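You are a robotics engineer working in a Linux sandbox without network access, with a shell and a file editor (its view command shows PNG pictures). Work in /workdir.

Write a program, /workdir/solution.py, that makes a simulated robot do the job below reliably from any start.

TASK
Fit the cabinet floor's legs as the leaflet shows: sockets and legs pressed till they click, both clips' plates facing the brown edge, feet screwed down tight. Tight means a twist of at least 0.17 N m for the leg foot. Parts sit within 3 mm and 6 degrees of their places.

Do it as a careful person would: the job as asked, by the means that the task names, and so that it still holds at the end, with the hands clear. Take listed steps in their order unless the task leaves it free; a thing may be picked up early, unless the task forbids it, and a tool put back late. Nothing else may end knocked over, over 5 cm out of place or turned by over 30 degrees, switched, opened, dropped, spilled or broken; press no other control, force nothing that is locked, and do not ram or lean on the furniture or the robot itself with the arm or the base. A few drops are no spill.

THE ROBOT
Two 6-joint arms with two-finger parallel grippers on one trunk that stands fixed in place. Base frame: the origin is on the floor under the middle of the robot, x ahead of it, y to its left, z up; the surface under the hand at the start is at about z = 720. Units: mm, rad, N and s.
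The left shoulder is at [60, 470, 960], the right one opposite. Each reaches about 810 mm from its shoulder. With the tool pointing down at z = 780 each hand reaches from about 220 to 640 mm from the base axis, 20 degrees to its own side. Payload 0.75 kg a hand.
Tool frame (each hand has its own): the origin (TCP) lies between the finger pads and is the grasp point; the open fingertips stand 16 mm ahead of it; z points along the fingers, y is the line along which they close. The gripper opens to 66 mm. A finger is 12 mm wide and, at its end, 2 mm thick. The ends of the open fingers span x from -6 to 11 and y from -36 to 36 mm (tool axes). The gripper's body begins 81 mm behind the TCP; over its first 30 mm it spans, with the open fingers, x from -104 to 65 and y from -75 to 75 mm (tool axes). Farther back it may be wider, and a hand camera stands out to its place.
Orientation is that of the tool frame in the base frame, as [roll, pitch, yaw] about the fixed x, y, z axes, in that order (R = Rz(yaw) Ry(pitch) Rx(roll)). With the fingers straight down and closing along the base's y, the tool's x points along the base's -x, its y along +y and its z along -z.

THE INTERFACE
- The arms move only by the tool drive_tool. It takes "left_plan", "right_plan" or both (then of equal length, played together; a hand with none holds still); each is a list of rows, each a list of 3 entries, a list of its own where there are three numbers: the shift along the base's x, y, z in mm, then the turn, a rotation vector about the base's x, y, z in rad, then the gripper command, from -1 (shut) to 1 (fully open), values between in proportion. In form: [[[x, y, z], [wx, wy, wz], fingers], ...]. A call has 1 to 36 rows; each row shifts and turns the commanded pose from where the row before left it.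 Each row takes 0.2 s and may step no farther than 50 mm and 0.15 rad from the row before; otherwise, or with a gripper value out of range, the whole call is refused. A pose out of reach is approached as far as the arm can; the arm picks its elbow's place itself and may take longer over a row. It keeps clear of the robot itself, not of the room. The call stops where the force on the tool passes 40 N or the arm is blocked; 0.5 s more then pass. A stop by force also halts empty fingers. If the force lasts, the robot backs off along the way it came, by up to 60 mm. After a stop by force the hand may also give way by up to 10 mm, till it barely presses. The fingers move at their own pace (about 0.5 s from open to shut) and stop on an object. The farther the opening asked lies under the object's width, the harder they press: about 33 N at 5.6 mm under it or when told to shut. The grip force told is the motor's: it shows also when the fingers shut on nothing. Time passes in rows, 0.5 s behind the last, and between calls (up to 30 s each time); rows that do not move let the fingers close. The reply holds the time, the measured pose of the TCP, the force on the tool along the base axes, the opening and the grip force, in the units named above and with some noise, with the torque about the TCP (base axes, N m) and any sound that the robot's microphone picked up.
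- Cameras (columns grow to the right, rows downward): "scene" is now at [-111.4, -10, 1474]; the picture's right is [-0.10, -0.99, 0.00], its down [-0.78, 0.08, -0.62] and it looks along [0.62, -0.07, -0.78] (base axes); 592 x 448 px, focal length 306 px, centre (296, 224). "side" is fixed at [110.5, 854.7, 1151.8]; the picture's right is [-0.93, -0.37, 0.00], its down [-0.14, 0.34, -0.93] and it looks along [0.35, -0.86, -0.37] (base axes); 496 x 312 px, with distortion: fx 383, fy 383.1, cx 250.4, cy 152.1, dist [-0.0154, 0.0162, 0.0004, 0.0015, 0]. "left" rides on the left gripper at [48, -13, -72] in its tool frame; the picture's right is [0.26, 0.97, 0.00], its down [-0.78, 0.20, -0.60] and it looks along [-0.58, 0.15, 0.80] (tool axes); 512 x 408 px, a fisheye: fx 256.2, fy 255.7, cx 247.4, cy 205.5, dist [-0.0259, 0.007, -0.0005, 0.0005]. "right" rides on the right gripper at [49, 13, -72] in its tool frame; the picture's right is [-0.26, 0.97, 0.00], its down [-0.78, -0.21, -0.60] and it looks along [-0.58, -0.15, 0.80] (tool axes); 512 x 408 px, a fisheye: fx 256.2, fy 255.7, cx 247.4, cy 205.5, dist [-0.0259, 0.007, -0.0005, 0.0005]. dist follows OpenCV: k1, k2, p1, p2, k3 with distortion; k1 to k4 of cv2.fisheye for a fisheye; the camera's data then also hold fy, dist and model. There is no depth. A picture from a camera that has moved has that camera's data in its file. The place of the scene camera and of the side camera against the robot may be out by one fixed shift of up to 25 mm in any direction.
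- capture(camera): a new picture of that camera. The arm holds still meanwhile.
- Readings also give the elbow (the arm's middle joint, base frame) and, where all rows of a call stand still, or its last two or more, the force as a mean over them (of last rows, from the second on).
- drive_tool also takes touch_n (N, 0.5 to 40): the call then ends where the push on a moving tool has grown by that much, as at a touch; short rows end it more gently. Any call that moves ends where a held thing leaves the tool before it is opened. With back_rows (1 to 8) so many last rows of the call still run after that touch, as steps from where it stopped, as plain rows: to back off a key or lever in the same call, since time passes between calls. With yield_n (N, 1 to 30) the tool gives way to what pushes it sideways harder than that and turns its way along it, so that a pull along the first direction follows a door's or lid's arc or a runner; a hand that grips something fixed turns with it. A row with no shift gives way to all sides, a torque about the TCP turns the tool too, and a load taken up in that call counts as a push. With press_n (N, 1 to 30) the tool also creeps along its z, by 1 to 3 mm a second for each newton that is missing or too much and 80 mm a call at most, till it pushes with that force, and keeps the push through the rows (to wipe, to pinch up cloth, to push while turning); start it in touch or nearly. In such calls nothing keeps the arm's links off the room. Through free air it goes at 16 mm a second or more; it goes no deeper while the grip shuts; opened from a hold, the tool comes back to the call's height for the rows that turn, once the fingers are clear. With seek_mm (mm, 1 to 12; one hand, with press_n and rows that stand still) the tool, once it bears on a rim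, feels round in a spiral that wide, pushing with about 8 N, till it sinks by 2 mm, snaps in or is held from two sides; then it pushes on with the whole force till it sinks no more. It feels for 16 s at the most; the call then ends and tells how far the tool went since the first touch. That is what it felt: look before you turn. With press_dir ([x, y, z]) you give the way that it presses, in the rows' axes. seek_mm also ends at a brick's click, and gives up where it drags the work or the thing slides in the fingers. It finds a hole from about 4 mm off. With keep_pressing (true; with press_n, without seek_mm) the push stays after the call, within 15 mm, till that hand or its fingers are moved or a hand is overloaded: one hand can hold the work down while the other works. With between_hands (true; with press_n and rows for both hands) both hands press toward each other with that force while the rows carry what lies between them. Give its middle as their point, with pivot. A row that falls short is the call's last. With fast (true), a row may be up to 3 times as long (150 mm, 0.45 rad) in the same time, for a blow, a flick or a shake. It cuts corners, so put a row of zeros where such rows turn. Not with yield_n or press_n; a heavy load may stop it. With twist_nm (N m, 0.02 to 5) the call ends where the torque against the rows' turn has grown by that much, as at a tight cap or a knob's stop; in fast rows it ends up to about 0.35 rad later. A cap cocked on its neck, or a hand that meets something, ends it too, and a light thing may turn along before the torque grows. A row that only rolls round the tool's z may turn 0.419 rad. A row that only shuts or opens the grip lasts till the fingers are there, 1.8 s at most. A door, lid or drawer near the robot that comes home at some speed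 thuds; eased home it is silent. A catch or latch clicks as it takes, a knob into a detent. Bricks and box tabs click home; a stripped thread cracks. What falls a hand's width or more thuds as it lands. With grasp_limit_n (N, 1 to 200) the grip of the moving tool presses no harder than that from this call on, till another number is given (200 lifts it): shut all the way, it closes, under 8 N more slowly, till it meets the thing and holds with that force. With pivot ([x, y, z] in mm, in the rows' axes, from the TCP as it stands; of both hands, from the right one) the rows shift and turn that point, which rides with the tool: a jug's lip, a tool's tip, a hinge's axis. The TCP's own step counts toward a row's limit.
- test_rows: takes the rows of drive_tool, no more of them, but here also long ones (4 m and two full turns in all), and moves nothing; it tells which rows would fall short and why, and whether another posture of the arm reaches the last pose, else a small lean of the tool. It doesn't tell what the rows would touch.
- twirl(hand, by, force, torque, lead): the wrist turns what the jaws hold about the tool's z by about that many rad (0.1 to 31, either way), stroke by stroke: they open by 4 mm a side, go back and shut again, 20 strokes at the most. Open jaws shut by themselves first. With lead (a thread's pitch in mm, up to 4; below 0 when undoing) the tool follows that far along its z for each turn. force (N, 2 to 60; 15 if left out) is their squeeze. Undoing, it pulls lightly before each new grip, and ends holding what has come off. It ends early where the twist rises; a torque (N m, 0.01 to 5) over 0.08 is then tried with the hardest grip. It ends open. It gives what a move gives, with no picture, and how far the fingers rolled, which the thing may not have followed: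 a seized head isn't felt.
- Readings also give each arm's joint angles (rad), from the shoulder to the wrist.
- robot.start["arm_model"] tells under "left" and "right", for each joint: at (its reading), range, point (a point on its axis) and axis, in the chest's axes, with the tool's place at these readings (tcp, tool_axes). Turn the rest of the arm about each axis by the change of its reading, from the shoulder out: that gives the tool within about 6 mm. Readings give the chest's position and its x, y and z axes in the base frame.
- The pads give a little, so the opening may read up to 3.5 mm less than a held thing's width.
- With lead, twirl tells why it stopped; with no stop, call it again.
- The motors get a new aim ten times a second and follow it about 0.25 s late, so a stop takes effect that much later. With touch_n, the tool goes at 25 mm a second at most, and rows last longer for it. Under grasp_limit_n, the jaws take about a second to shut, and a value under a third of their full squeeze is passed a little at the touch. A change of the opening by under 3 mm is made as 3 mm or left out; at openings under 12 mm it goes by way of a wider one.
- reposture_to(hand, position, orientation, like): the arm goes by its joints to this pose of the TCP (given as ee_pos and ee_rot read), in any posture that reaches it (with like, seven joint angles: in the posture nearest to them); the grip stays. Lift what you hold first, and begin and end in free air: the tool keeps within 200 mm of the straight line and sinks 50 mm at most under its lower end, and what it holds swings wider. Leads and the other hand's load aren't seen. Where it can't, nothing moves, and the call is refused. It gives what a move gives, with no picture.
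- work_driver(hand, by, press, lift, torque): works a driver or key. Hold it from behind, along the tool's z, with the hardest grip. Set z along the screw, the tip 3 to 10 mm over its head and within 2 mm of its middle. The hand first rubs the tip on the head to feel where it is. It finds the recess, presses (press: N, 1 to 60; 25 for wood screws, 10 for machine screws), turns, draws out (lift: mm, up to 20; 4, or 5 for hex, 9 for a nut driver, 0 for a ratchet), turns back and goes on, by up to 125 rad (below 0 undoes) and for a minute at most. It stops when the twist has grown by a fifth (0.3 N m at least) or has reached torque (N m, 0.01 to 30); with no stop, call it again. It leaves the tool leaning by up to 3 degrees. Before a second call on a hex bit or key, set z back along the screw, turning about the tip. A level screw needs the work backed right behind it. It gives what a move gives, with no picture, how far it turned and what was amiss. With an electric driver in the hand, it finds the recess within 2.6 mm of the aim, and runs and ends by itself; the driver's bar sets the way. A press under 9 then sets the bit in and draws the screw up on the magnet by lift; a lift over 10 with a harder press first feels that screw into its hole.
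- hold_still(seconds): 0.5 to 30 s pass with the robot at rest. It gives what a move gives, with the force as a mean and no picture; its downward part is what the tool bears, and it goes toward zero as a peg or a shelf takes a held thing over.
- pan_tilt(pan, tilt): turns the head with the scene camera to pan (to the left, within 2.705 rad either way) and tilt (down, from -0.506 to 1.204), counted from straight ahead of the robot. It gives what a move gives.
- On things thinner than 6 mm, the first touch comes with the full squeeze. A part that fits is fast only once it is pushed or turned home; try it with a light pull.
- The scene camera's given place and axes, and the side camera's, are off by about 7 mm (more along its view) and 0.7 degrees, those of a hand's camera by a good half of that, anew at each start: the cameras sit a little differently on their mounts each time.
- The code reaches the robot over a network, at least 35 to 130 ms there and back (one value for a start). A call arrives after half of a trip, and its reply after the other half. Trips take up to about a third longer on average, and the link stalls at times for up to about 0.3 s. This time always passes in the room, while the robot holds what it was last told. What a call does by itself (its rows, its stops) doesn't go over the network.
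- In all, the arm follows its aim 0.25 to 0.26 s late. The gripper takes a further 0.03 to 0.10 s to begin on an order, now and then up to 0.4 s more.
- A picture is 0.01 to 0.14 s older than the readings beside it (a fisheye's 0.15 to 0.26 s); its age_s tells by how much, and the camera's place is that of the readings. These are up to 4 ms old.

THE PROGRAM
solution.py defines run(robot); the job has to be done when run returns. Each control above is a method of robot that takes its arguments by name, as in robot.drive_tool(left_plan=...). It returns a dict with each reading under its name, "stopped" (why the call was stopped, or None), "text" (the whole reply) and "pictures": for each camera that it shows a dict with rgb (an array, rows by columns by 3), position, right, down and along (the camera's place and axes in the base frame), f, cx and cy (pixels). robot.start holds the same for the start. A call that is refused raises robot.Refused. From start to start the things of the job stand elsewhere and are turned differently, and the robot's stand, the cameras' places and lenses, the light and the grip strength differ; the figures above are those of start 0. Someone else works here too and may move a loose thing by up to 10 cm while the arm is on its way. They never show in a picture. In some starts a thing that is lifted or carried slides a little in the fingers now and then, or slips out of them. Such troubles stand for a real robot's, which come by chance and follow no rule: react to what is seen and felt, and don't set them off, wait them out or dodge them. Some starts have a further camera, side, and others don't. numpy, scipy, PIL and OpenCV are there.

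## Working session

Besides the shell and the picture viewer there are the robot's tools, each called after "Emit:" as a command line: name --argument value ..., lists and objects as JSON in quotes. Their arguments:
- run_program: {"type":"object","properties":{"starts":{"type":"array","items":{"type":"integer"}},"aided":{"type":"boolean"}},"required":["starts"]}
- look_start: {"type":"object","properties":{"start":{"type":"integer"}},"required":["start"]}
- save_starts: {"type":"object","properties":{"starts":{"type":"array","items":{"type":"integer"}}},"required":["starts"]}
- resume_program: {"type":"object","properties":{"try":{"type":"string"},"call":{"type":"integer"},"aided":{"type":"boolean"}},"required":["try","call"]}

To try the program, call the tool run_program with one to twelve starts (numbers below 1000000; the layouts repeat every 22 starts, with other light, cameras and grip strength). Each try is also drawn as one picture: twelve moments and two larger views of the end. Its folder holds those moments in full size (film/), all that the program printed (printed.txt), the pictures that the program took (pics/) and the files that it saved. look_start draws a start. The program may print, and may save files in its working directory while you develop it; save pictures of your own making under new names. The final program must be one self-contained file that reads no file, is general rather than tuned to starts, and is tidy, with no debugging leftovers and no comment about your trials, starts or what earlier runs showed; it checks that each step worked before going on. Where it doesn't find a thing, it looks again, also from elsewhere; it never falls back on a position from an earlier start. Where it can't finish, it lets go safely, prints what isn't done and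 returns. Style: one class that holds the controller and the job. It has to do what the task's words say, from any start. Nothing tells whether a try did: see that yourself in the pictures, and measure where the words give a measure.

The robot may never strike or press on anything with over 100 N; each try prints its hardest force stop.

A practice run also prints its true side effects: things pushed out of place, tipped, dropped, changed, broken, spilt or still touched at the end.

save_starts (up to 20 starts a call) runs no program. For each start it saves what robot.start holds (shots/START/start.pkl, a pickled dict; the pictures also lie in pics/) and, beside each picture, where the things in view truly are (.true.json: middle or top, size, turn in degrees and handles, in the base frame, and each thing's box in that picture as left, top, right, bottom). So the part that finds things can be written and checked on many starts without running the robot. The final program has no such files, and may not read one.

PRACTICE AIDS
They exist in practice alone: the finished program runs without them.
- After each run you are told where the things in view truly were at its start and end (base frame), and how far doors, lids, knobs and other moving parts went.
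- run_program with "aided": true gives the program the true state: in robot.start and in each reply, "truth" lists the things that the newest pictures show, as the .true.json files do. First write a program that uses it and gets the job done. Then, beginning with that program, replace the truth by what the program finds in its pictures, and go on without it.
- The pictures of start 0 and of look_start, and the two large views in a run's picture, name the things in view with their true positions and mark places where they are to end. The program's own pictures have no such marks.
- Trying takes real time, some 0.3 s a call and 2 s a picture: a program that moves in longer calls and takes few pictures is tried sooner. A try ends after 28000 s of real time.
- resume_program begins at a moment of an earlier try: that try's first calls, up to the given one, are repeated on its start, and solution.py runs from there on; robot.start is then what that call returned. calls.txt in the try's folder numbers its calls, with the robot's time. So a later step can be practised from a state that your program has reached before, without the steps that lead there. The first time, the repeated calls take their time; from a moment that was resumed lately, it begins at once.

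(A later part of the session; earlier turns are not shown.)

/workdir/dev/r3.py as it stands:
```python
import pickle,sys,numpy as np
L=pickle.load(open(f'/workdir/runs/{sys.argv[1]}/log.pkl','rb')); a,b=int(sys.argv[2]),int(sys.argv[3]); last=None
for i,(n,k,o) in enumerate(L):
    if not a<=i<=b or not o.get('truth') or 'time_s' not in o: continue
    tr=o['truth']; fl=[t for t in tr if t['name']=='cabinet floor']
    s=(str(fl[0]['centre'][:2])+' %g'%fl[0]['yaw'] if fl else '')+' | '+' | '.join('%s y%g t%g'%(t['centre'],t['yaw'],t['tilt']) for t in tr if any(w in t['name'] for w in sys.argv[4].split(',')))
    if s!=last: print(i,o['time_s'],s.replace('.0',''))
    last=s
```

Emit:
run_program --starts '[22,24,25,26,27,28,29,30,31,32,34,42]' --aided true

```text
start 22: the program ran to its end; ended at 1936 s after 757 calls; force stops 0; side effects: none; picture: runs/026_start22/film.png
truly, at the start (base frame, mm): toe-kick clip middle [315.0, 182.0, 739.0], turned -64.0 degrees; toe-kick clip middle [267.0, -167.0, 727.0], turned 21.0 degrees; leg socket middle [612.0, 342.0, 749.0], turned 64.0 degrees; cabinet leg middle [341.0, 298.0, 748.0], turned -57.0 degrees; leg foot middle [378.0, 418.0, 735.0], turned -96.0 degrees; leg socket middle [287.0, -300.0, 743.0], turned 0.0 degrees; cabinet leg middle [413.0, -451.0, 748.0], turned 105.0 degrees; leg foot middle [634.0, -378.0, 735.0], turned 40.0 degrees; leg socket middle [472.0, 421.0, 737.0], turned 3.0 degrees; cabinet leg middle [466.0, 287.0, 748.0], turned 14.0 degrees; leg foot middle [590.0, 215.0, 747.0], turned 115.0 degrees; leg socket middle [364.0, -547.0, 737.0], turned -56.0 degrees; cabinet leg middle [507.0, -601.0, 736.0], turned -139.0 degrees; leg foot middle [451.0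, -306.0, 747.0], turned 155.0 degrees; cabinet floor middle [460.0, -60.0, 741.0], turned -90.0 degrees; cabinet legs kit board middle [460.0, -60.0, 734.0], turned -90.0 degrees
truly, at the end (base frame, mm): toe-kick clip middle [387.0, 80.0, 782.0], turned -91.0 degrees; toe-kick clip middle [383.0, -200.0, 782.0], turned -92.0 degrees; leg socket middle [529.0, 78.0, 757.0], turned 89.0 degrees; cabinet leg middle [529.0, 78.0, 793.0], turned 91.0 degrees; leg foot middle [393.0, 82.0, 832.0], turned 101.0 degrees; leg socket middle [389.0, -200.0, 757.0], turned 89.0 degrees; cabinet leg middle [525.0, -202.0, 793.0], turned 134.0 degrees; leg foot middle [389.0, -200.0, 831.0], turned 24.0 degrees; leg socket middle [393.0, 80.0, 757.0], turned -91.0 degrees; cabinet leg middle [393.0, 81.0, 793.0], turned 55.0 degrees; leg foot middle [530.0, 78.0, 831.0], turned -95.0 degrees; leg socket middle [525.0, -202.0, 757.0], turned 89.0 degrees; cabinet leg middle [389.0, -200.0, 793.0], turned 155.0 degrees; leg foot middle [525.0, -202.0, 831.0], turned -10.0 degrees
All parts are fitted.

start 24: the program ran to its end; ended at 2288 s after 878 calls; force stops 0; side effects: none; picture: runs/026_start24/film.png
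truly, at the start (base frame, mm): toe-kick clip middle [377.0, 473.0, 727.0], turned -44.0 degrees; toe-kick clip middle [692.0, -288.0, 734.0], turned -11.0 degrees; leg socket middle [496.0, 244.0, 749.0], turned 116.0 degrees; cabinet leg middle [501.0, 315.0, 748.0], turned 38.0 degrees; leg foot middle [353.0, 324.0, 747.0], turned -175.0 degrees; leg socket middle [365.0, -250.0, 749.0], turned 164.0 degrees; cabinet leg middle [465.0, -243.0, 748.0], turned 112.0 degrees; leg foot middle [349.0, -468.0, 735.0], turned -173.0 degrees; leg socket middle [377.0, 240.0, 749.0], turned 98.0 degrees; cabinet leg middle [647.0, 244.0, 748.0], turned -105.0 degrees; leg foot middle [576.0, 451.0, 737.0], turned -158.0 degrees; leg socket middle [580.0, -262.0, 751.0], turned 149.0 degrees; cabinet leg middle [618.0, -499.0, 736.0], turned 7.0 degrees; leg foot middle [645.0, -412.0, 747.0], turned 130.0 degrees; cabinet floor middle [510.0, -10.0, 741.0], turned -90.0 degrees; cabinet legs kit board middle [510.0, -10.0, 734.0], turned -90.0 degrees
truly, at the end (base frame, mm): toe-kick clip middle [440.0, -152.0, 782.0], turned -90.0 degrees; toe-kick clip middle [436.0, 130.0, 782.0], turned -89.0 degrees; leg socket middle [443.0, 129.0, 757.0], turned 91.0 degrees; cabinet leg middle [446.0, -152.0, 793.0], turned 177.0 degrees; leg foot middle [579.0, 129.0, 831.0], turned -129.0 degrees; leg socket middle [446.0, -151.0, 757.0], turned -89.0 degrees; cabinet leg middle [583.0, -149.0, 793.0], turned 168.0 degrees; leg foot middle [446.0, -152.0, 831.0], turned 145.0 degrees; leg socket middle [579.0, 130.0, 757.0], turned -89.0 degrees; cabinet leg middle [443.0, 130.0, 793.0], turned 174.0 degrees; leg foot middle [442.0, 130.0, 831.0], turned -48.0 degrees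; leg socket middle [583.0, -149.0, 757.0], turned 91.0 degrees; cabinet leg middle [579.0, 130.0, 793.0], turned -178.0 degrees; leg foot middle [583.0, -149.0, 831.0], turned -20.0 degrees
All parts are fitted.

start 25: the program ran to its end; ended at 2175 s after 822 calls; force stops 0; side effects: none; picture: runs/026_start25/film.png
truly, at the start (base frame, mm): toe-kick clip middle [503.0, 530.0, 727.0], turned -47.0 degrees; toe-kick clip middle [456.0, -260.0, 739.0], turned 1.0 degrees; leg socket middle [480.0, 296.0, 749.0], turned 28.0 degrees; cabinet leg middle [326.0, 111.0, 736.0], turned 105.0 degrees; leg foot middle [588.0, 541.0, 735.0], turned 78.0 degrees; leg socket middle [373.0, -273.0, 749.0], turned 1.0 degrees; cabinet leg middle [387.0, -428.0, 742.0], turned -90.0 degrees; leg foot middle [332.0, -199.0, 737.0], turned 159.0 degrees; leg socket middle [704.0, 398.0, 737.0], turned 50.0 degrees; cabinet leg middle [380.0, 380.0, 748.0], turned -94.0 degrees; leg foot middle [381.0, 509.0, 735.0], turned -87.0 degrees; leg socket middle [595.0, -215.0, 751.0], turned -90.0 degrees; cabinet leg middle [650.0, -396.0, 748.0], turned -1.0 degrees; leg foot middle [657.0, -285.0, 747.0], turned -4.0 degrees; cabinet floor middle [510.0, 40.0, 741.0], turned -90.0 degrees; cabinet legs kit board middle [510.0, 40.0, 734.0], turned -90.0 degrees
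truly, at the end (base frame, mm): toe-kick clip middle [440.0, 181.0, 782.0], turned -88.0 degrees; toe-kick clip middle [438.0, -99.0, 782.0], turned -91.0 degrees; leg socket middle [582.0, 180.0, 757.0], turned 90.0 degrees; cabinet leg middle [582.0, 181.0, 793.0], turned -163.0 degrees; leg foot middle [446.0, 181.0, 831.0], turned -84.0 degrees; leg socket middle [445.0, -100.0, 757.0], turned -90.0 degrees; cabinet leg middle [581.0, -100.0, 793.0], turned -178.0 degrees; leg foot middle [445.0, -99.0, 831.0], turned -98.0 degrees; leg socket middle [446.0, 181.0, 757.0], turned 90.0 degrees; cabinet leg middle [445.0, -99.0, 793.0], turned -75.0 degrees; leg foot middle [582.0, 182.0, 831.0], turned -47.0 degrees; leg socket middle [581.0, -100.0, 757.0], turned -90.0 degrees; cabinet leg middle [446.0, 181.0, 793.0], turned -120.0 degrees; leg foot middle [581.0, -100.0, 831.0], turned -169.0 degrees
All parts are fitted.

start 26: the program ran to its end; ended at 2412 s after 1012 calls; force stops 0; side effects: none; picture: runs/026_start26/film.png
truly, at the start (base frame, mm): toe-kick clip middle [636.0, 295.0, 736.0], turned 70.0 degrees; toe-kick clip middle [498.0, -261.0, 739.0], turned 44.0 degrees; leg socket middle [424.0, 337.0, 749.0], turned 172.0 degrees; cabinet leg middle [613.0, 427.0, 748.0], turned -1.0 degrees; leg foot middle [547.0, 496.0, 735.0], turned 133.0 degrees; leg socket middle [422.0, -385.0, 749.0], turned -179.0 degrees; cabinet leg middle [307.0, -392.0, 748.0], turned -173.0 degrees; leg foot middle [612.0, -425.0, 735.0], turned 146.0 degrees; leg socket middle [545.0, 295.0, 751.0], turned -90.0 degrees; cabinet leg middle [576.0, 364.0, 748.0], turned 117.0 degrees; leg foot middle [302.0, 479.0, 747.0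], turned -62.0 degrees; leg socket middle [643.0, -230.0, 741.0], turned -36.0 degrees; cabinet leg middle [389.0, -277.0, 748.0], turned 78.0 degrees; leg foot middle [526.0, -398.0, 747.0], turned 39.0 degrees; cabinet floor middle [460.0, 40.0, 741.0], turned -90.0 degrees; cabinet legs kit board middle [460.0, 40.0, 734.0], turned -90.0 degrees
truly, at the end (base frame, mm): toe-kick clip middle [388.0, 181.0, 782.0], turned -90.0 degrees; toe-kick clip middle [384.0, -99.0, 782.0], turned -92.0 degrees; leg socket middle [529.0, 180.0, 757.0], turned -90.0 degrees; cabinet leg middle [394.0, 181.0, 793.0], turned -164.0 degrees; leg foot middle [529.0, 179.0, 831.0], turned -137.0 degrees; leg socket middle [527.0, -100.0, 757.0], turned 90.0 degrees; cabinet leg middle [527.0, -100.0, 793.0], turned 179.0 degrees; leg foot middle [527.0, -100.0, 831.0], turned 26.0 degrees; leg socket middle [393.0, 181.0, 757.0], turned -90.0 degrees; cabinet leg middle [529.0, 180.0, 793.0], turned -170.0 degrees; leg foot middle [395.0, 182.0, 832.0], turned -2.0 degrees; leg socket middle [391.0, -99.0, 757.0], turned -90.0 degrees; cabinet leg middle [391.0, -99.0, 793.0], turned 150.0 degrees; leg foot middle [391.0, -98.0, 831.0], turned 23.0 degrees
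All parts are fitted.

start 27: the program ran to its end; ended at 968 s after 415 calls; force stops 0; side effects: none; picture: runs/026_start27/film.png
truly, at the start (base frame, mm): toe-kick clip middle [540.0, 416.0, 739.0], turned -179.0 degrees; toe-kick clip middle [701.0, -186.0, 727.0], turned -109.0 degrees; leg socket middle [329.0, 438.0, 737.0], turned 77.0 degrees; cabinet leg middle [365.0, 128.0, 748.0], turned -91.0 degrees; leg foot middle [473.0, 331.0, 747.0], turned 18.0 degrees; leg socket middle [359.0, -181.0, 749.0], turned 87.0 degrees; cabinet leg middle [365.0, -321.0, 748.0], turned -177.0 degrees; leg foot middle [425.0, -397.0, 735.0], turned -18.0 degrees; leg socket middle [666.0, 399.0, 743.0], turned 4.0 degrees; cabinet leg middle [596.0, 581.0, 736.0], turned 110.0 degrees; leg foot middle [680.0, 492.0, 735.0], turned 46.0 degrees; leg socket middle [471.0, -165.0, 749.0], turned 124.0 degrees; cabinet leg middle [365.0, -246.0, 748.0], turned -175.0 degrees; leg foot middle [688.0, -298.0, 737.0], turned 91.0 degrees; cabinet floor middle [510.0, 90.0, 741.0], turned -90.0 degrees; cabinet legs kit board middle [510.0, 90.0, 734.0], turned -90.0 degrees
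truly, at the end (base frame, mm): toe-kick clip middle [442.0, -51.0, 781.0], turned -90.0 degrees; toe-kick clip middle [701.0, -186.0, 727.0], turned -109.0 degrees; leg socket middle [583.0, 229.0, 757.0], turned -90.0 degrees; cabinet leg middle [447.0, 229.0, 793.0], turned -165.0 degrees; leg foot middle [473.0, 331.0, 747.0], turned 18.0 degrees; leg socket middle [448.0, -51.0, 756.0], turned 90.0 degrees; cabinet leg middle [584.0, -52.0, 793.0], turned -155.0 degrees; leg foot middle [425.0, -397.0, 735.0], turned -18.0 degrees; leg socket middle [447.0, 229.0, 757.0], turned 90.0 degrees; cabinet leg middle [583.0, 229.0, 793.0], turned -144.0 degrees; leg foot middle [680.0, 492.0, 735.0], turned 46.0 degrees; leg socket middle [584.0, -51.0, 757.0], turned 90.0 degrees; cabinet leg middle [448.0, -51.0, 793.0], turned 180.0 degrees; leg foot middle [688.0, -298.0, 737.0], turned 91.0 degrees
Not done: clip, foot, foot, foot, foot

start 28: the program ran to its end; ended at 2522 s after 987 calls; force stops 2, the hardest at 47 N; side effects: none; picture: runs/026_start28/film.png
truly, at the start (base frame, mm): toe-kick clip middle [468.0, 286.0, 739.0], turned 176.0 degrees; toe-kick clip middle [344.0, -63.0, 735.0], turned -149.0 degrees; leg socket middle [325.0, 363.0, 737.0], turned 99.0 degrees; cabinet leg middle [480.0, 441.0, 748.0], turned -143.0 degrees; leg foot middle [372.0, 468.0, 747.0], turned -159.0 degrees; leg socket middle [431.0, -315.0, 749.0], turned -59.0 degrees; cabinet leg middle [328.0, -366.0, 742.0], turned 180.0 degrees; leg foot middle [508.0, -222.0, 747.0], turned 130.0 degrees; leg socket middle [583.0, 381.0, 749.0], turned 101.0 degrees; cabinet leg middle [662.0, 503.0, 743.0], turned 90.0 degrees; leg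 foot middle [513.0, 525.0, 735.0], turned 90.0 degrees; leg socket middle [394.0, -444.0, 737.0], turned -163.0 degrees; cabinet leg middle [457.0, -464.0, 736.0], turned 80.0 degrees; leg foot middle [616.0, -440.0, 735.0], turned -78.0 degrees; cabinet floor middle [510.0, 40.0, 741.0], turned -90.0 degrees; cabinet legs kit board middle [510.0, 40.0, 734.0], turned -90.0 degrees
truly, at the end (base frame, mm): toe-kick clip middle [428.0, 179.0, 782.0], turned -88.0 degrees; toe-kick clip middle [438.0, -101.0, 782.0], turned -88.0 degrees; leg socket middle [435.0, 179.0, 757.0], turned -88.0 degrees; cabinet leg middle [572.0, 184.0, 794.0], turned 110.0 degrees; leg foot middle [434.0, 179.0, 831.0], turned -3.0 degrees; leg socket middle [580.0, -98.0, 757.0], turned -88.0 degrees; cabinet leg middle [435.0, 179.0, 793.0], turned -168.0 degrees; leg foot middle [580.0, -97.0, 831.0], turned 61.0 degrees; leg socket middle [572.0, 183.0, 758.0], turned 92.0 degrees; cabinet leg middle [580.0, -98.0, 793.0], turned 140.0 degrees; leg foot middle [572.0, 185.0, 832.0], turned -59.0 degrees; leg socket middle [444.0, -102.0, 757.0], turned 92.0 degrees; cabinet leg middle [444.0, -102.0, 793.0], turned 66.0 degrees; leg foot middle [445.0, -102.0, 831.0], turned 120.0 degrees
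All parts are fitted.

start 29: the program ran to its end; ended at 2246 s after 863 calls; force stops 0; side effects: none; picture: runs/026_start29/film.png
truly, at the start (base frame, mm): toe-kick clip middle [557.0, 500.0, 727.0], turned -91.0 degrees; toe-kick clip middle [597.0, -435.0, 727.0], turned 33.0 degrees; leg socket middle [422.0, 405.0, 749.0], turned 143.0 degrees; cabinet leg middle [605.0, 414.0, 748.0], turned -9.0 degrees; leg foot middle [354.0, 529.0, 735.0], turned 115.0 degrees; leg socket middle [297.0, -417.0, 738.0], turned -159.0 degrees; cabinet leg middle [306.0, -220.0, 748.0], turned 161.0 degrees; leg foot middle [464.0, -433.0, 735.0], turned -150.0 degrees; leg socket middle [527.0, 348.0, 749.0], turned -119.0 degrees; cabinet leg middle [309.0, 220.0, 748.0], turned -115.0 degrees; leg foot middle [335.0, 394.0, 747.0], turned -70.0 degrees; leg socket middle [524.0, -255.0, 749.0], turned -45.0 degrees; cabinet leg middle [615.0, -328.0, 748.0], turned 55.0 degrees; leg foot middle [639.0, -222.0, 737.0], turned -73.0 degrees; cabinet floor middle [460.0, 40.0, 741.0], turned -90.0 degrees; cabinet legs kit board middle [460.0, 40.0, 734.0], turned -90.0 degrees
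truly, at the end (base frame, mm): toe-kick clip middle [384.0, 180.0, 782.0], turned -90.0 degrees; toe-kick clip middle [386.0, -100.0, 782.0], turned -91.0 degrees; leg socket middle [526.0, 182.0, 757.0], turned 91.0 degrees; cabinet leg middle [390.0, 181.0, 793.0], turned -138.0 degrees; leg foot middle [526.0, 182.0, 831.0], turned 155.0 degrees; leg socket middle [529.0, -99.0, 757.0], turned -89.0 degrees; cabinet leg middle [529.0, -99.0, 793.0], turned -108.0 degrees; leg foot middle [529.0, -99.0, 831.0], turned 150.0 degrees; leg socket middle [390.0, 181.0, 757.0], turned 91.0 degrees; cabinet leg middle [526.0, 182.0, 793.0], turned -151.0 degrees; leg foot middle [390.0, 181.0, 831.0], turned -21.0 degrees; leg socket middle [393.0, -100.0, 757.0], turned -89.0 degrees; cabinet leg middle [393.0, -100.0, 793.0], turned -60.0 degrees; leg foot middle [393.0, -100.0, 831.0], turned -152.0 degrees
Setback: the socket slipped out of the fingers.
Setback: the leg slipped out of the fingers.
All parts are fitted.

start 30: the program ran to its end; ended at 2299 s after 875 calls; force stops 0; side effects: none; picture: runs/026_start30/film.png
truly, at the start (base frame, mm): toe-kick clip middle [442.0, 213.0, 739.0], turned -163.0 degrees; toe-kick clip middle [459.0, -407.0, 739.0], turned 113.0 degrees; leg socket middle [327.0, 376.0, 749.0], turned 173.0 degrees; cabinet leg middle [637.0, 325.0, 736.0], turned -91.0 degrees; leg foot middle [406.0, 330.0, 748.0], turned -177.0 degrees; leg socket middle [323.0, -521.0, 738.0], turned -76.0 degrees; cabinet leg middle [305.0, -307.0, 748.0], turned -165.0 degrees; leg foot middle [586.0, -553.0, 735.0], turned 88.0 degrees; leg socket middle [363.0, 245.0, 749.0], turned 143.0 degrees; cabinet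 leg middle [582.0, 430.0, 736.0], turned -156.0 degrees; leg foot middle [545.0, 281.0, 747.0], turned -75.0 degrees; leg socket middle [533.0, -322.0, 751.0], turned -170.0 degrees; cabinet leg middle [566.0, -490.0, 748.0], turned -145.0 degrees; leg foot middle [695.0, -328.0, 735.0], turned -109.0 degrees; cabinet floor middle [460.0, -60.0, 741.0], turned -90.0 degrees; cabinet legs kit board middle [460.0, -60.0, 734.0], turned -90.0 degrees
truly, at the end (base frame, mm): toe-kick clip middle [383.0, 86.0, 782.0], turned -90.0 degrees; toe-kick clip middle [386.0, -195.0, 782.0], turned -90.0 degrees; leg socket middle [528.0, 86.0, 757.0], turned 90.0 degrees; cabinet leg middle [391.0, 86.0, 793.0], turned 68.0 degrees; leg foot middle [528.0, 87.0, 831.0], turned -109.0 degrees; leg socket middle [392.0, -194.0, 757.0], turned 90.0 degrees; cabinet leg middle [392.0, -195.0, 793.0], turned 132.0 degrees; leg foot middle [528.0, -194.0, 831.0], turned 163.0 degrees; leg socket middle [391.0, 86.0, 757.0], turned 90.0 degrees; cabinet leg middle [528.0, -194.0, 793.0], turned 167.0 degrees; leg foot middle [392.0, -195.0, 831.0], turned 139.0 degrees; leg socket middle [528.0, -194.0, 757.0], turned -90.0 degrees; cabinet leg middle [528.0, 87.0, 793.0], turned 176.0 degrees; leg foot middle [390.0, 85.0, 832.0], turned -2.0 degrees
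All parts are fitted.

start 31: the program ran to its end; ended at 2275 s after 858 calls; force stops 0; side effects: none; picture: runs/026_start31/film.png
truly, at the start (base frame, mm): toe-kick clip middle [356.0, 298.0, 739.0], turned -27.0 degrees; toe-kick clip middle [540.0, -318.0, 739.0], turned 100.0 degrees; leg socket middle [356.0, 409.0, 737.0], turned 3.0 degrees; cabinet leg middle [427.0, 421.0, 736.0], turned -52.0 degrees; leg foot middle [485.0, 277.0, 747.0], turned 82.0 degrees; leg socket middle [347.0, -340.0, 742.0], turned 134.0 degrees; cabinet leg middle [481.0, -355.0, 748.0], turned 15.0 degrees; leg foot middle [643.0, -454.0, 747.0], turned 128.0 degrees; leg socket middle [582.0, 293.0, 749.0], turned 89.0 degrees; cabinet leg middle [514.0, 198.0, 748.0], turned -39.0 degrees; leg foot middle [600.0, 395.0, 735.0], turned -150.0 degrees; leg socket middle [530.0, -534.0, 737.0], turned 14.0 degrees; cabinet leg middle [662.0, -320.0, 748.0], turned 12.0 degrees; leg foot middle [377.0, -538.0, 735.0], turned -156.0 degrees; cabinet floor middle [510.0, -60.0, 741.0], turned -90.0 degrees; cabinet legs kit board middle [510.0, -60.0, 734.0], turned -90.0 degrees
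truly, at the end (base frame, mm): toe-kick clip middle [435.0, 81.0, 782.0], turned -91.0 degrees; toe-kick clip middle [435.0, -200.0, 782.0], turned -90.0 degrees; leg socket middle [442.0, 80.0, 757.0], turned 90.0 degrees; cabinet leg middle [442.0, -201.0, 793.0], turned 134.0 degrees; leg foot middle [579.0, 79.0, 831.0], turned -159.0 degrees; leg socket middle [442.0, -201.0, 757.0], turned -90.0 degrees; cabinet leg middle [578.0, -200.0, 793.0], turned -106.0 degrees; leg foot middle [578.0, -200.0, 831.0], turned -23.0 degrees; leg socket middle [579.0, 79.0, 757.0], turned 90.0 degrees; cabinet leg middle [441.0, 80.0, 793.0], turned 98.0 degrees; leg foot middle [441.0, 80.0, 832.0], turned -73.0 degrees; leg socket middle [578.0, -200.0, 757.0], turned 90.0 degrees; cabinet leg middle [579.0, 79.0, 793.0], turned 173.0 degrees; leg foot middle [442.0, -201.0, 831.0], turned -49.0 degrees
Setback: the fingers are not round the foot.
All parts are fitted.

start 32: the program ran to its end; ended at 770 s after 334 calls; force stops 0; side effects: none; picture: runs/026_start32/film.png
truly, at the start (base frame, mm): toe-kick clip middle [514.0, 284.0, 739.0], turned -119.0 degrees; toe-kick clip middle [448.0, -282.0, 739.0], turned 170.0 degrees; leg socket middle [340.0, 202.0, 743.0], turned -15.0 degrees; cabinet leg middle [391.0, 600.0, 736.0], turned 71.0 degrees; leg foot middle [429.0, 519.0, 735.0], turned 123.0 degrees; leg socket middle [562.0, -406.0, 742.0], turned -35.0 degrees; cabinet leg middle [642.0, -184.0, 748.0], turned 169.0 degrees; leg foot middle [455.0, -358.0, 748.0], turned -69.0 degrees; leg socket middle [429.0, 394.0, 749.0], turned -135.0 degrees; cabinet leg middle [702.0, 377.0, 736.0], turned 11.0 degrees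; leg foot middle [634.0, 502.0, 737.0], turned 158.0 degrees; leg socket middle [331.0, -247.0, 737.0], turned 77.0 degrees; cabinet leg middle [665.0, -282.0, 748.0], turned -12.0 degrees; leg foot middle [361.0, -432.0, 735.0], turned -67.0 degrees; cabinet floor middle [510.0, 40.0, 741.0], turned -90.0 degrees; cabinet legs kit board middle [510.0, 40.0, 734.0], turned -90.0 degrees
truly, at the end (base frame, mm): toe-kick clip middle [514.0, 284.0, 739.0], turned -119.0 degrees; toe-kick clip middle [448.0, -282.0, 739.0], turned 170.0 degrees; leg socket middle [583.0, 183.0, 757.0], turned 91.0 degrees; cabinet leg middle [589.0, -97.0, 793.0], turned -48.0 degrees; leg foot middle [429.0, 519.0, 735.0], turned 123.0 degrees; leg socket middle [590.0, -97.0, 757.0], turned 91.0 degrees; cabinet leg middle [642.0, -184.0, 748.0], turned 169.0 degrees; leg foot middle [455.0, -358.0, 748.0], turned -69.0 degrees; leg socket middle [448.0, 181.0, 757.0], turned -89.0 degrees; cabinet leg middle [773.0, 374.0, 736.0], turned -144.0 degrees; leg foot middle [634.0, 502.0, 737.0], turned 158.0 degrees; leg socket middle [454.0, -100.0, 756.0], turned 91.0 degrees; cabinet leg middle [454.0, -100.0, 793.0], turned 127.0 degrees; leg foot middle [361.0, -432.0, 735.0], turned -67.0 degrees
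Not done: leg, leg, clip, clip, foot, foot, foot, foot

start 34: the program ran to its end; ended at 2312 s after 892 calls; force stops 0; side effects: none; picture: runs/026_start34/film.png
truly, at the start (base frame, mm): toe-kick clip middle [378.0, 249.0, 739.0], turned -108.0 degrees; toe-kick clip middle [385.0, -299.0, 739.0], turned 11.0 degrees; leg socket middle [694.0, 241.0, 738.0], turned 37.0 degrees; cabinet leg middle [518.0, 227.0, 748.0], turned -132.0 degrees; leg foot middle [336.0, 144.0, 735.0], turned -24.0 degrees; leg socket middle [533.0, -496.0, 737.0], turned -87.0 degrees; cabinet leg middle [638.0, -475.0, 742.0], turned -90.0 degrees; leg foot middle [378.0, -428.0, 747.0], turned -7.0 degrees; leg socket middle [387.0, 333.0, 749.0], turned 152.0 degrees; cabinet leg middle [630.0, 373.0, 748.0], turned -136.0 degrees; leg foot middle [500.0, 462.0, 735.0], turned 46.0 degrees; leg socket middle [603.0, -318.0, 749.0], turned 71.0 degrees; cabinet leg middle [419.0, -504.0, 736.0], turned 145.0 degrees; leg foot middle [652.0, -393.0, 747.0], turned -98.0 degrees; cabinet floor middle [510.0, -10.0, 741.0], turned -90.0 degrees; cabinet legs kit board middle [510.0, -10.0, 734.0], turned -90.0 degrees
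truly, at the end (base frame, mm): toe-kick clip middle [443.0, 132.0, 782.0], turned -90.0 degrees; toe-kick clip middle [438.0, -148.0, 782.0], turned -92.0 degrees; leg socket middle [450.0, 132.0, 757.0], turned -91.0 degrees; cabinet leg middle [586.0, 130.0, 793.0], turned 104.0 degrees; leg foot middle [586.0, 131.0, 832.0], turned 64.0 degrees; leg socket middle [444.0, -148.0, 757.0], turned -91.0 degrees; cabinet leg middle [444.0, -149.0, 793.0], turned -56.0 degrees; leg foot middle [444.0, -149.0, 831.0], turned 24.0 degrees; leg socket middle [586.0, 129.0, 757.0], turned -91.0 degrees; cabinet leg middle [451.0, 132.0, 793.0], turned -127.0 degrees; leg foot middle [451.0, 132.0, 831.0], turned 180.0 degrees; leg socket middle [580.0, -151.0, 757.0], turned 89.0 degrees; cabinet leg middle [580.0, -151.0, 793.0], turned -114.0 degrees; leg foot middle [580.0, -150.0, 831.0], turned 112.0 degrees
Setback: the clip slipped out of the fingers.
All parts are fitted.

start 42: the program ran to its end; ended at 2458 s after 932 calls; force stops 0; side effects: none; picture: runs/026_start42/film.png
truly, at the start (base frame, mm): toe-kick clip middle [496.0, 268.0, 739.0], turned 10.0 degrees; toe-kick clip middle [493.0, -287.0, 739.0], turned 120.0 degrees; leg socket middle [335.0, 270.0, 738.0], turned 97.0 degrees; cabinet leg middle [403.0, 351.0, 748.0], turned -176.0 degrees; leg foot middle [451.0, 478.0, 747.0], turned -4.0 degrees; leg socket middle [425.0, -215.0, 751.0], turned -90.0 degrees; cabinet leg middle [350.0, 7.0, 748.0], turned 177.0 degrees; leg foot middle [468.0, -384.0, 747.0], turned -26.0 degrees; leg socket middle [542.0, 377.0, 749.0], turned -120.0 degrees; cabinet leg middle [655.0, 440.0, 748.0], turned 76.0 degrees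; leg foot middle [535.0, 535.0, 735.0], turned -54.0 degrees; leg socket middle [629.0, -259.0, 750.0], turned -59.0 degrees; cabinet leg middle [494.0, -191.0, 748.0], turned 26.0 degrees; leg foot middle [657.0, -477.0, 735.0], turned -113.0 degrees; cabinet floor middle [510.0, 40.0, 741.0], turned -90.0 degrees; cabinet legs kit board middle [510.0, 40.0, 734.0], turned -90.0 degrees
truly, at the end (base frame, mm): toe-kick clip middle [433.0, 177.0, 782.0], turned -89.0 degrees; toe-kick clip middle [441.0, -104.0, 782.0], turned -89.0 degrees; leg socket middle [440.0, 177.0, 757.0], turned 91.0 degrees; cabinet leg middle [447.0, -104.0, 793.0], turned -153.0 degrees; leg foot middle [576.0, 180.0, 831.0], turned 144.0 degrees; leg socket middle [447.0, -104.0, 757.0], turned 91.0 degrees; cabinet leg middle [583.0, -100.0, 793.0], turned -56.0 degrees; leg foot middle [583.0, -100.0, 831.0], turned -128.0 degrees; leg socket middle [576.0, 180.0, 757.0], turned -89.0 degrees; cabinet leg middle [576.0, 180.0, 793.0], turned 118.0 degrees; leg foot middle [447.0, -104.0, 831.0], turned 170.0 degrees; leg socket middle [583.0, -100.0, 757.0], turned -89.0 degrees; cabinet leg middle [440.0, 177.0, 793.0], turned -149.0 degrees; leg foot middle [440.0, 176.0, 832.0], turned 13.0 degrees
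Setback: the leg slipped out of the fingers.
All parts are fitted.
```

```bash
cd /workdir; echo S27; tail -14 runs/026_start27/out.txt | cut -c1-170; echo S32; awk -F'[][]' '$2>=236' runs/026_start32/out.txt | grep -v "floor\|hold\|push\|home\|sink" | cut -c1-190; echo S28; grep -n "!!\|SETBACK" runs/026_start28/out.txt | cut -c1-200
```

```text
S27
[402]   -> foot(174 -384 -14 t52 h3 q1.4 k0.0)
[402]   next 0.0s None
[402] == clip 0  real 1486 
[402]   examine foot(160 405 -15 t1 h0 q1.0 k0.0) 0
[405]   -> foot(159 405 -15 t1 h0 q2.2 k0.0)
[405]   examine foot(-47 243 -3 t2 h0 q1.0 k0.0) 0
[407]   -> foot(-47 242 -2 t6 h0 q2.0 k0.0)
[407]   examine foot(-87 -486 -16 t3 h1 q1.0 k0.0) 0
[410]   -> foot(-87 -486 -16 t2 h1 q2.4 k0.0)
[410]   examine foot(174 -384 -14 t52 h3 q1.0 k0.0) 0
[412]   -> foot(174 -384 -14 t52 h3 q1.0 k0.0)
[412]   examine foot(174 -384 -14 t52 h3 q1.0 k0.0) 1
[414]   -> foot(173 -384 -12 t51 h2 q1.5 k0.0)
[414]   next 0.0s None
S32
[241]   inspect 0.68 True [-2.6  -1.52 -0.54  0.45 -0.68 -0.31]
[241] == leg 1  real 989 
[241]   next 4.8s left cost 3.4 leg(192 328 -13 t91 h99 q2.1 k0.0) lean 70 op 43 -> goal [-65.   0.  16.] tilt 90 tool head -165 lean 20
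[241]   examine leg(192 328 -13 t91 h99 q2.1 k0.0) 0
[244]   stock -leg(192 328 -13 t91 h99 q2.1 k0.0) +leg(265 322 -13 t95 h125 q0.5 k0.0)
[244]   -> leg(192 328 -13 t91 h99 q2.1 k0.0)
[244] == leg 1  real 1005 
[244]   examine leg(265 322 -13 t95 h125 q0.5 k0.0) 0
[246]   -> leg(265 323 -15 t93 h-54 q1.1 k1.0)
[246]   examine leg(265 323 -15 t93 h-54 q1.1 k1.0) 1
[248]   -> leg(265 324 -15 t88 h-57 q1.2 k2.0)
[248]   next 2.5s right cost 5.4 leg(136 -331 -3 t96 h74 q2.0 k0.0) lean 125hi op 50 -> goal [  55. -330.   -2.] tilt 90 tool head -240 lean 35
[248]   examine leg(136 -331 -3 t96 h74 q2.0 k0.0) 0
[251]   -> leg(136 -331 -3 t84 h-106 q2.0 k0.7)
[251] == leg 1  real 1023 
[251]   next 0.8s right cost 1.9 leg(136 -331 -3 t84 h-106 q2.0 k0.7) lean 40 op 50 -> goal [ -68. -140.   43.] tilt 0 tool head -28 lean 40
[253]   pick False score 0.73 [-0.43  2.25 -3.07  5.19 -0.87  3.52] 49.7
[253] == leg 1  real 1030 
[253]   next 3.1s right cost 6.5 leg(136 -329 -6 t89 h-102 q2.0 k0.2) lean 60hi op 50 -> goal [-65. -40.  16.] tilt 90 tool head 15 lean 30
[253]   examine leg(136 -329 -6 t89 h-102 q2.0 k0.2) 1
[255]   -> leg(136 -329 -6 t89 h-102 q2.0 k1.2)
[255] == leg 1  real 1041 
[255]   next 2.9s right cost 6.5 leg(136 -329 -6 t89 h-102 q2.0 k1.2) lean 60hi op 50 -> goal [-65. -40.  16.] tilt 90 tool head 15 lean 30
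[262]   pick True score 0.74 [ 0.66 -1.14  0.53 -0.37  0.06 -0.42] 30.0
[262] == leg 1  real 1059 held
[262]   put right cost 1.0 held lean 60hi op 0 -> goal [-65. -40.  16.] tilt 90 tool head 90 lean 30
[271]   stock ~leg(-56 -38 16 t89 h-93 q2.0 k2.9)
[271] == leg 1  real 1080 
[271]   next 1.1s right cost 0.9 leg(-56 -38 16 t89 h-93 q2.0 k2.9) lean 45 op 50 -> goal [ -68. -140.   43.] tilt 0 tool head -28 lean 45
[280]   pick True score 0.93 [-1.38  1.36 -0.38 -0.29  0.01  0.56] 30.7
[280] == leg 1  real 1098 held
[280]   insert head -28 lean 45 strain 0.0
[288]   inserted 4.5
[296]   inspect 0.67 True [-1.4  -0.3   0.84  0.39  0.2  -0.09]
[296] == leg 2  real 1162 
[296]   next 0.7s None
[296] == leg 0  real 1162 
[296]   next 0.6s None
[296] == leg 2  real 1163 
[296]   examine clip(6 239 -6 t3 h-31 q1.0 k0.0) 0
[299]   -> clip(7 238 -10 t4 h-31 q2.6 k0.0)
[299]   examine foot(-76 478 -13 t1 h-2 q1.0 k0.0) 0
[301]   -> foot(-76 478 -15 t5 h-2 q2.0 k0.0)
[301]   examine leg(116 -230 -4 t89 h156 q0.6 k1.5) 0
[304]   -> leg(117 -229 -3 t89 h156 q1.7 k2.5)
[304]   examine foot(-75 -400 -3 t7 h-3 q1.0 k0.0) 0
[306]   -> foot(-76 -400 -3 t8 h-3 q2.3 k0.0)
[306]   examine leg(263 324 -13 t90 h-56 q1.0 k2.0) 0
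[309]   -> leg(264 323 -14 t92 h-54 q1.0 k2.9)
[309]   examine leg(264 323 -14 t92 h-54 q1.0 k2.9) 1
[311]   -> leg(264 323 -14 t92 h-54 q1.0 k3.7)
[311]   next 0.6s None
[311] == leg 0  real 1201 
[311]   examine leg(264 323 -14 t92 h-54 q1.0 k3.7) 0
[313]   -> leg(264 323 -14 t92 h-53 q1.1 k4.5)
[313]   examine leg(264 323 -14 t92 h-53 q1.1 k4.5) 1
[315]   -> leg(265 324 -14 t88 h-57 q1.2 k5.5)
[315]   next 0.6s None
[315] == leg 2  real 1208 
[315]   examine clip(7 238 -10 t4 h-31 q1.0 k0.0) 0
[317]   -> clip(7 238 -9 t4 h-30 q2.6 k0.0)
[317]   examine foot(-76 478 -15 t5 h-2 q1.0 k0.0) 0
[319]   -> foot(-77 478 -15 t4 h-2 q2.0 k0.0)
[319]   examine leg(117 -229 -3 t89 h156 q0.6 k2.5) 0
[322]   -> leg(117 -230 -3 t89 h156 q1.7 k3.5)
[322]   examine foot(-76 -400 -3 t8 h-3 q1.0 k0.0) 0
[324]   -> foot(-76 -399 -2 t8 h-3 q2.3 k0.0)
[324]   examine leg(263 324 -13 t90 h-56 q1.0 k5.5) 0
[327]   -> leg(264 323 -14 t92 h-54 q1.1 k6.4)
[327]   examine leg(264 323 -14 t92 h-54 q1.1 k6.4) 1
[329]   -> leg(264 323 -14 t92 h-54 q1.1 k7.3)
[329]   next 0.6s None
[329] == leg 0  real 1237 
[329]   examine leg(264 323 -14 t92 h-54 q1.1 k7.3) 0
[331]   -> leg(264 323 -14 t92 h-54 q1.1 k8.1)
[331]   examine leg(264 323 -14 t92 h-54 q1.1 k8.1) 1
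[333]   -> leg(265 323 -15 t92 h-54 q1.2 k8.9)
[333]   next 0.6s None
S28
117:[233]   !! right stopped in row 2 (right hand): the force on the tool passed its limit at 42 N (the readings are from after the stop); the commanded pose is now the measured one None [-9.4  0.9 10
126:[245]   !! right stopped in row 3 (right hand): it sank and bears again, or is held from two sides; the commanded pose is now the measured one None [-2.5 -0.5  2.9]
159:[280]   !! right stopped in row 3 (right hand): it sank and bears again, or is held from two sides; the commanded pose is now the measured one None [-1.8 -1.   4.9]
305:[504]   !! left stopped in row 2 (left hand): the force on the tool passed its limit at 47 N (the readings are from after the stop); the commanded pose is now the measured one None [ 0.8  0.9 -0.8
```

```bash
cd /workdir; echo S27; grep -n "setup" runs/026_start27/out.txt | cut -c1-700; grep "clip\|search" runs/026_start27/out.txt | tail -n +3 | head -30 | cut -c1-170; echo S32; python3 dev/r3.py 026_start32 0 260 "cabinet leg" | cut -c1-200 | grep -v "^[0-9]* [0-9.]*  |" | awk 'NR<4 || /7[0-9][0-9], 3/' | cut -c1-200 | awk -F'|' '{for(i=2;i<=NF;i++) if($i ~ /\[7[0-9][0-9], 3/ && $i!=last){print $1,$i; last=$i}}'; grep -n "setup" runs/026_start32/out.txt | cut -c1-700; grep "leg(1[0-9][0-9] 3\|leg(2[0-9][0-9] 3" runs/026_start32/out.txt | sed -n 2,8p | cut -c1-170
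```

```text
S27
7:[73] setup True [515.99  93.09 749.87] socket(-187 348 -15 t24 h168 q1.9 k0.0) leg(80 492 -14 t87 h111 q2.1 k0.3) clip(24 319 -11 t1 h-89 q2.4 k0.0) foot(164 403 -15 t3 h-0 q2.2 k0.0) socket(151 310 -7 t23 h-13 q1.9 k0.0) foot(-43 241 -4 t3 h0 q2.0 k0.0) leg(-151 39 -1 t91 h-89 q1.6 k1.0) leg(-149 -336 -4 t90 h-175 q2.1 k0.3) socket(-156 -270 -1 t0 h0 q1.9 k0.0) leg(-150 -410 -3 t88 h129 q1.9 k1.6) foot(-90 -486 -15 t5 h-0 q2.3 k0.0) foot(175 -387 -16 t49 h1 q1.6 k0.0) clip(193 -278 -23 t1 h-19 q2.5 k0.0) socket(-44 -254 -1 t24 h34 q2.0 k0.0)
[73] setup True [515.99  93.09 749.87] socket(-187 348 -15 t24 h168 q1.9 k0.0) leg(80 492 -14 t87 h111 q2.1 k0.3) clip(24 319 -11 t1 h-89 q2.4 k0.0) foot(164 403 -15 t3 h
[346] == clip 1  real 1331 
[346]   next 1.3s left cost 1.7 clip(19 321 -11 t1 h-88 q2.4 k0.0) lean 10 op 59 -> goal [-65. -40.   7.] tilt 0 tool head 15 lean 10
[354] == clip 1  real 1347 held
[361] == clip 1  real 1367 
[361]   next 0.2s right cost 2.0 clip(-64 -41 8 t1 h30 q2.5 k0.0) lean 30hi op 59 -> goal [ -68. -140.   32.] tilt 0 tool head -195 lean 30
[371] == clip 1  real 1393 held
[390]   clip -0.6 [450.63 -48.38 781.58] [([442.0, -51.0, 781.0], -90.0), ([511.0, 89.0, 741.0], -90.0)]
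[390] == clip 0  real 1457 
[390] == clip 0  real 1457 
[402] == clip 0  real 1486 
S32
0 0.0 [510, 40] -90   [702, 377, 736] y11 t90 
243 582.7 [514, 41] -89   [773, 374, 736] y-144 t90 
7:[71] setup True [512.62  44.18 749.78] socket(-176 162 -7 t31 h-147 q1.9 k0.0) clip(4 241 -6 t3 h-29 q2.5 k0.0) socket(-87 353 1 t1 h-0 q1.9 k0.0) leg(-124 560 -15 t90 h162 q2.0 k0.7) foot(-86 477 -14 t5 h-1 q2.0 k0.0) foot(120 461 -14 t50 h84 q1.9 k0.0) leg(187 336 -13 t91 h101 q2.1 k0.0) socket(-184 -288 -14 t24 h166 q2.0 k0.0) leg(126 -225 -4 t89 h158 q1.7 k1.5) foot(-60 -400 -3 t7 h-2 q2.0 k0.0) foot(-154 -474 -16 t1 h-0 q2.1 k0.0) socket(46 -448 -10 t36 h-93 q1.8 k0.0) clip(-67 -330 -9 t9 h83 q2.3 k0.0) leg(149 -324 -3 t96 h76 q2.0 k0.0)
[241]   next 4.8s left cost 3.4 leg(192 328 -13 t91 h99 q2.1 k0.0) lean 70 op 43 -> goal [-65.   0.  16.] tilt 90 tool head -165 lean 20
[241]   examine leg(192 328 -13 t91 h99 q2.1 k0.0) 0
[244]   stock -leg(192 328 -13 t91 h99 q2.1 k0.0) +leg(265 322 -13 t95 h125 q0.5 k0.0)
[244]   -> leg(192 328 -13 t91 h99 q2.1 k0.0)
[244]   examine leg(265 322 -13 t95 h125 q0.5 k0.0) 0
[246]   -> leg(265 323 -15 t93 h-54 q1.1 k1.0)
[246]   examine leg(265 323 -15 t93 h-54 q1.1 k1.0) 1
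```

```bash
cd /workdir; awk -F'[][]' '($2>=218 && $2<=256) || ($2>=486 && $2<=520)' runs/026_start28/out.txt | cut -c1-150
```

```text
[218]   push 11 [-0.96  0.92  2.06] F [ 1.5 -1.9 11.1] 
[219]   push 16 [-0.96  0.92  1.96] F [ 1.6 -2.7 14.8] 
[220]   push 21 [-0.94  0.94  1.77] F [ 3.4 -2.3 18.4] 
[221]   push 26 [-1.1   0.83  1.15] F [ 6.3 -5.3 18.9] snap
[222]   push 0 [-1.26  0.57  1.17] F [-1.   0.1 -5.2] 
[225]   floor 0.89 245 [-0.77 -0.9   1.07] [-0.08  0.11  0.24] 
[225]   inspect 0.80 True [-0.6  -0.82  0.94  0.21 -0.22  0.23]
[225] == leg 3  real 1027 
[225]   next 0.5s right cost 4.1 leg(-48 -507 -14 t89 h170 q2.1 k0.7) lean 55 op 43 -> goal [  68. -140.   43.] tilt 0 tool head -1 lean 55
[233]   !! right stopped in row 2 (right hand): the force on the tool passed its limit at 42 N (the readings are from after the stop); the commanded p
[235]   pick True score 0.77 [ 1.03  3.02 -0.31 -0.48 -2.63  0.26] 30.4
[235] == leg 3  real 1048 held
[235]   insert head -1 lean 55 strain 0.0
[238]   hold 0.76 [-0.17 -0.08  1.91 -0.06  0.38  0.09]
[238]   floor 0.91 70 [ 0.9   1.07 -0.28] [ 0.49 -0.06  0.86] MOVED
[242]   home 4 [-0.27  0.07 -0.06] 0.3 el 76
[243]   sink 7 [ 0.29  1.13 -0.76] F [-5.7 -6.   4.7]
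[244]   sink 3 [ 2.42  1.43 -0.43] F [-5.8 -3.9  8.2]
[245]   !! right stopped in row 3 (right hand): it sank and bears again, or is held from two sides; the commanded pose is now the measured one None [-
[245]   seek [  6.9    1.93 -18.2 ] F [-2.5 -0.5  2.9]  [0.1, -1.3, -18.4]
[246]   hold 0.49 [ 2.27 -0.2  -1.11  0.23  5.   -0.39]
[246]   inserted 19.8
[247]   push 6 [ 0.53  0.45 -1.45] F [-0.2  0.6  8.4] 
[248]   push 11 [ 0.25  0.57 -1.55] F [ 2.3  1.8 13.6] 
[249]   push 16 [ 0.26  0.48 -1.65] F [ 1.8  1.6 20.2] 
[250]   push 21 [ 0.23  0.48 -1.75] F [ 2.3  2.2 25.8] 
[251]   push 26 [ 0.28  0.54 -1.95] F [ 2.6  1.7 31.5] 
[252]   push 30 [ 0.05  0.42 -1.96] F [ 4.2  3.  32.6] 
[253]   push 34 [-0.7   0.59 -3.48] F [ 6.8  3.3 33.2] 
[254]   push 37 [-0.82  0.15 -5.1 ] F [ 6.2  3.5 34.7] 
[255]   push 0 [-0.52  0.4  -3.65] F [ 0.4 -0.4 -0.7] 
[256]   hold 0.51 [-1.1  -0.16 -2.81  0.35  2.71 -0.67]
[487]   home 3 [-0.18 -0.04  0.15] 0.2 el 72
[488]   sink 7 [-0.6   0.45 -4.04] F [0.2 0.9 1.1]
[488]   inserted 4.0
[495] == square 1 real 2042
[497]   floor 0.76 326 [0.24 0.11 0.16] [ 0.48 -0.09  0.01] 
[497]   clip -1.2 [445.29 -99.45 781.72] [([437.0, -101.0, 782.0], -91.0), ([507.0, 40.0, 741.0], -90.0)]
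[497] == clip 0  real 2049 
[497]   next 0.2s left cost 3.5 clip(-42 240 -10 t11 h-81 q2.2 k0.0) lean 10 op 52 -> goal [-68. 140.  32.] tilt 0 tool head -15 lean 10
[504]   !! left stopped in row 2 (left hand): the force on the tool passed its limit at 47 N (the readings are from after the stop); the commanded pos
[507]   pick False score 0.65 [-0.82 -1.78 -1.13 -5.93 -0.15  0.52] 52.1
[507] == clip 0  real 2078 
[507]   next 1.7s left cost 2.1 clip(-43 238 -11 t5 h-94 q2.3 k0.0) lean 0 op 32 -> goal [-65.  40.   7.] tilt 0 tool head -12 lean 0
[516]   pick True score 0.54 [-0.02  0.18  0.97 -4.47 -1.72  0.38] 12.1
[516] == clip 0  real 2097 held
[516]   put left cost 0.0 held lean 0 op 0 -> goal [-65.  40.   7.] tilt 0 tool head -12 lean 0
[518]   hold 0.77 [ 4.34 -0.79 -0.22  0.41 -0.69  6.83]
```

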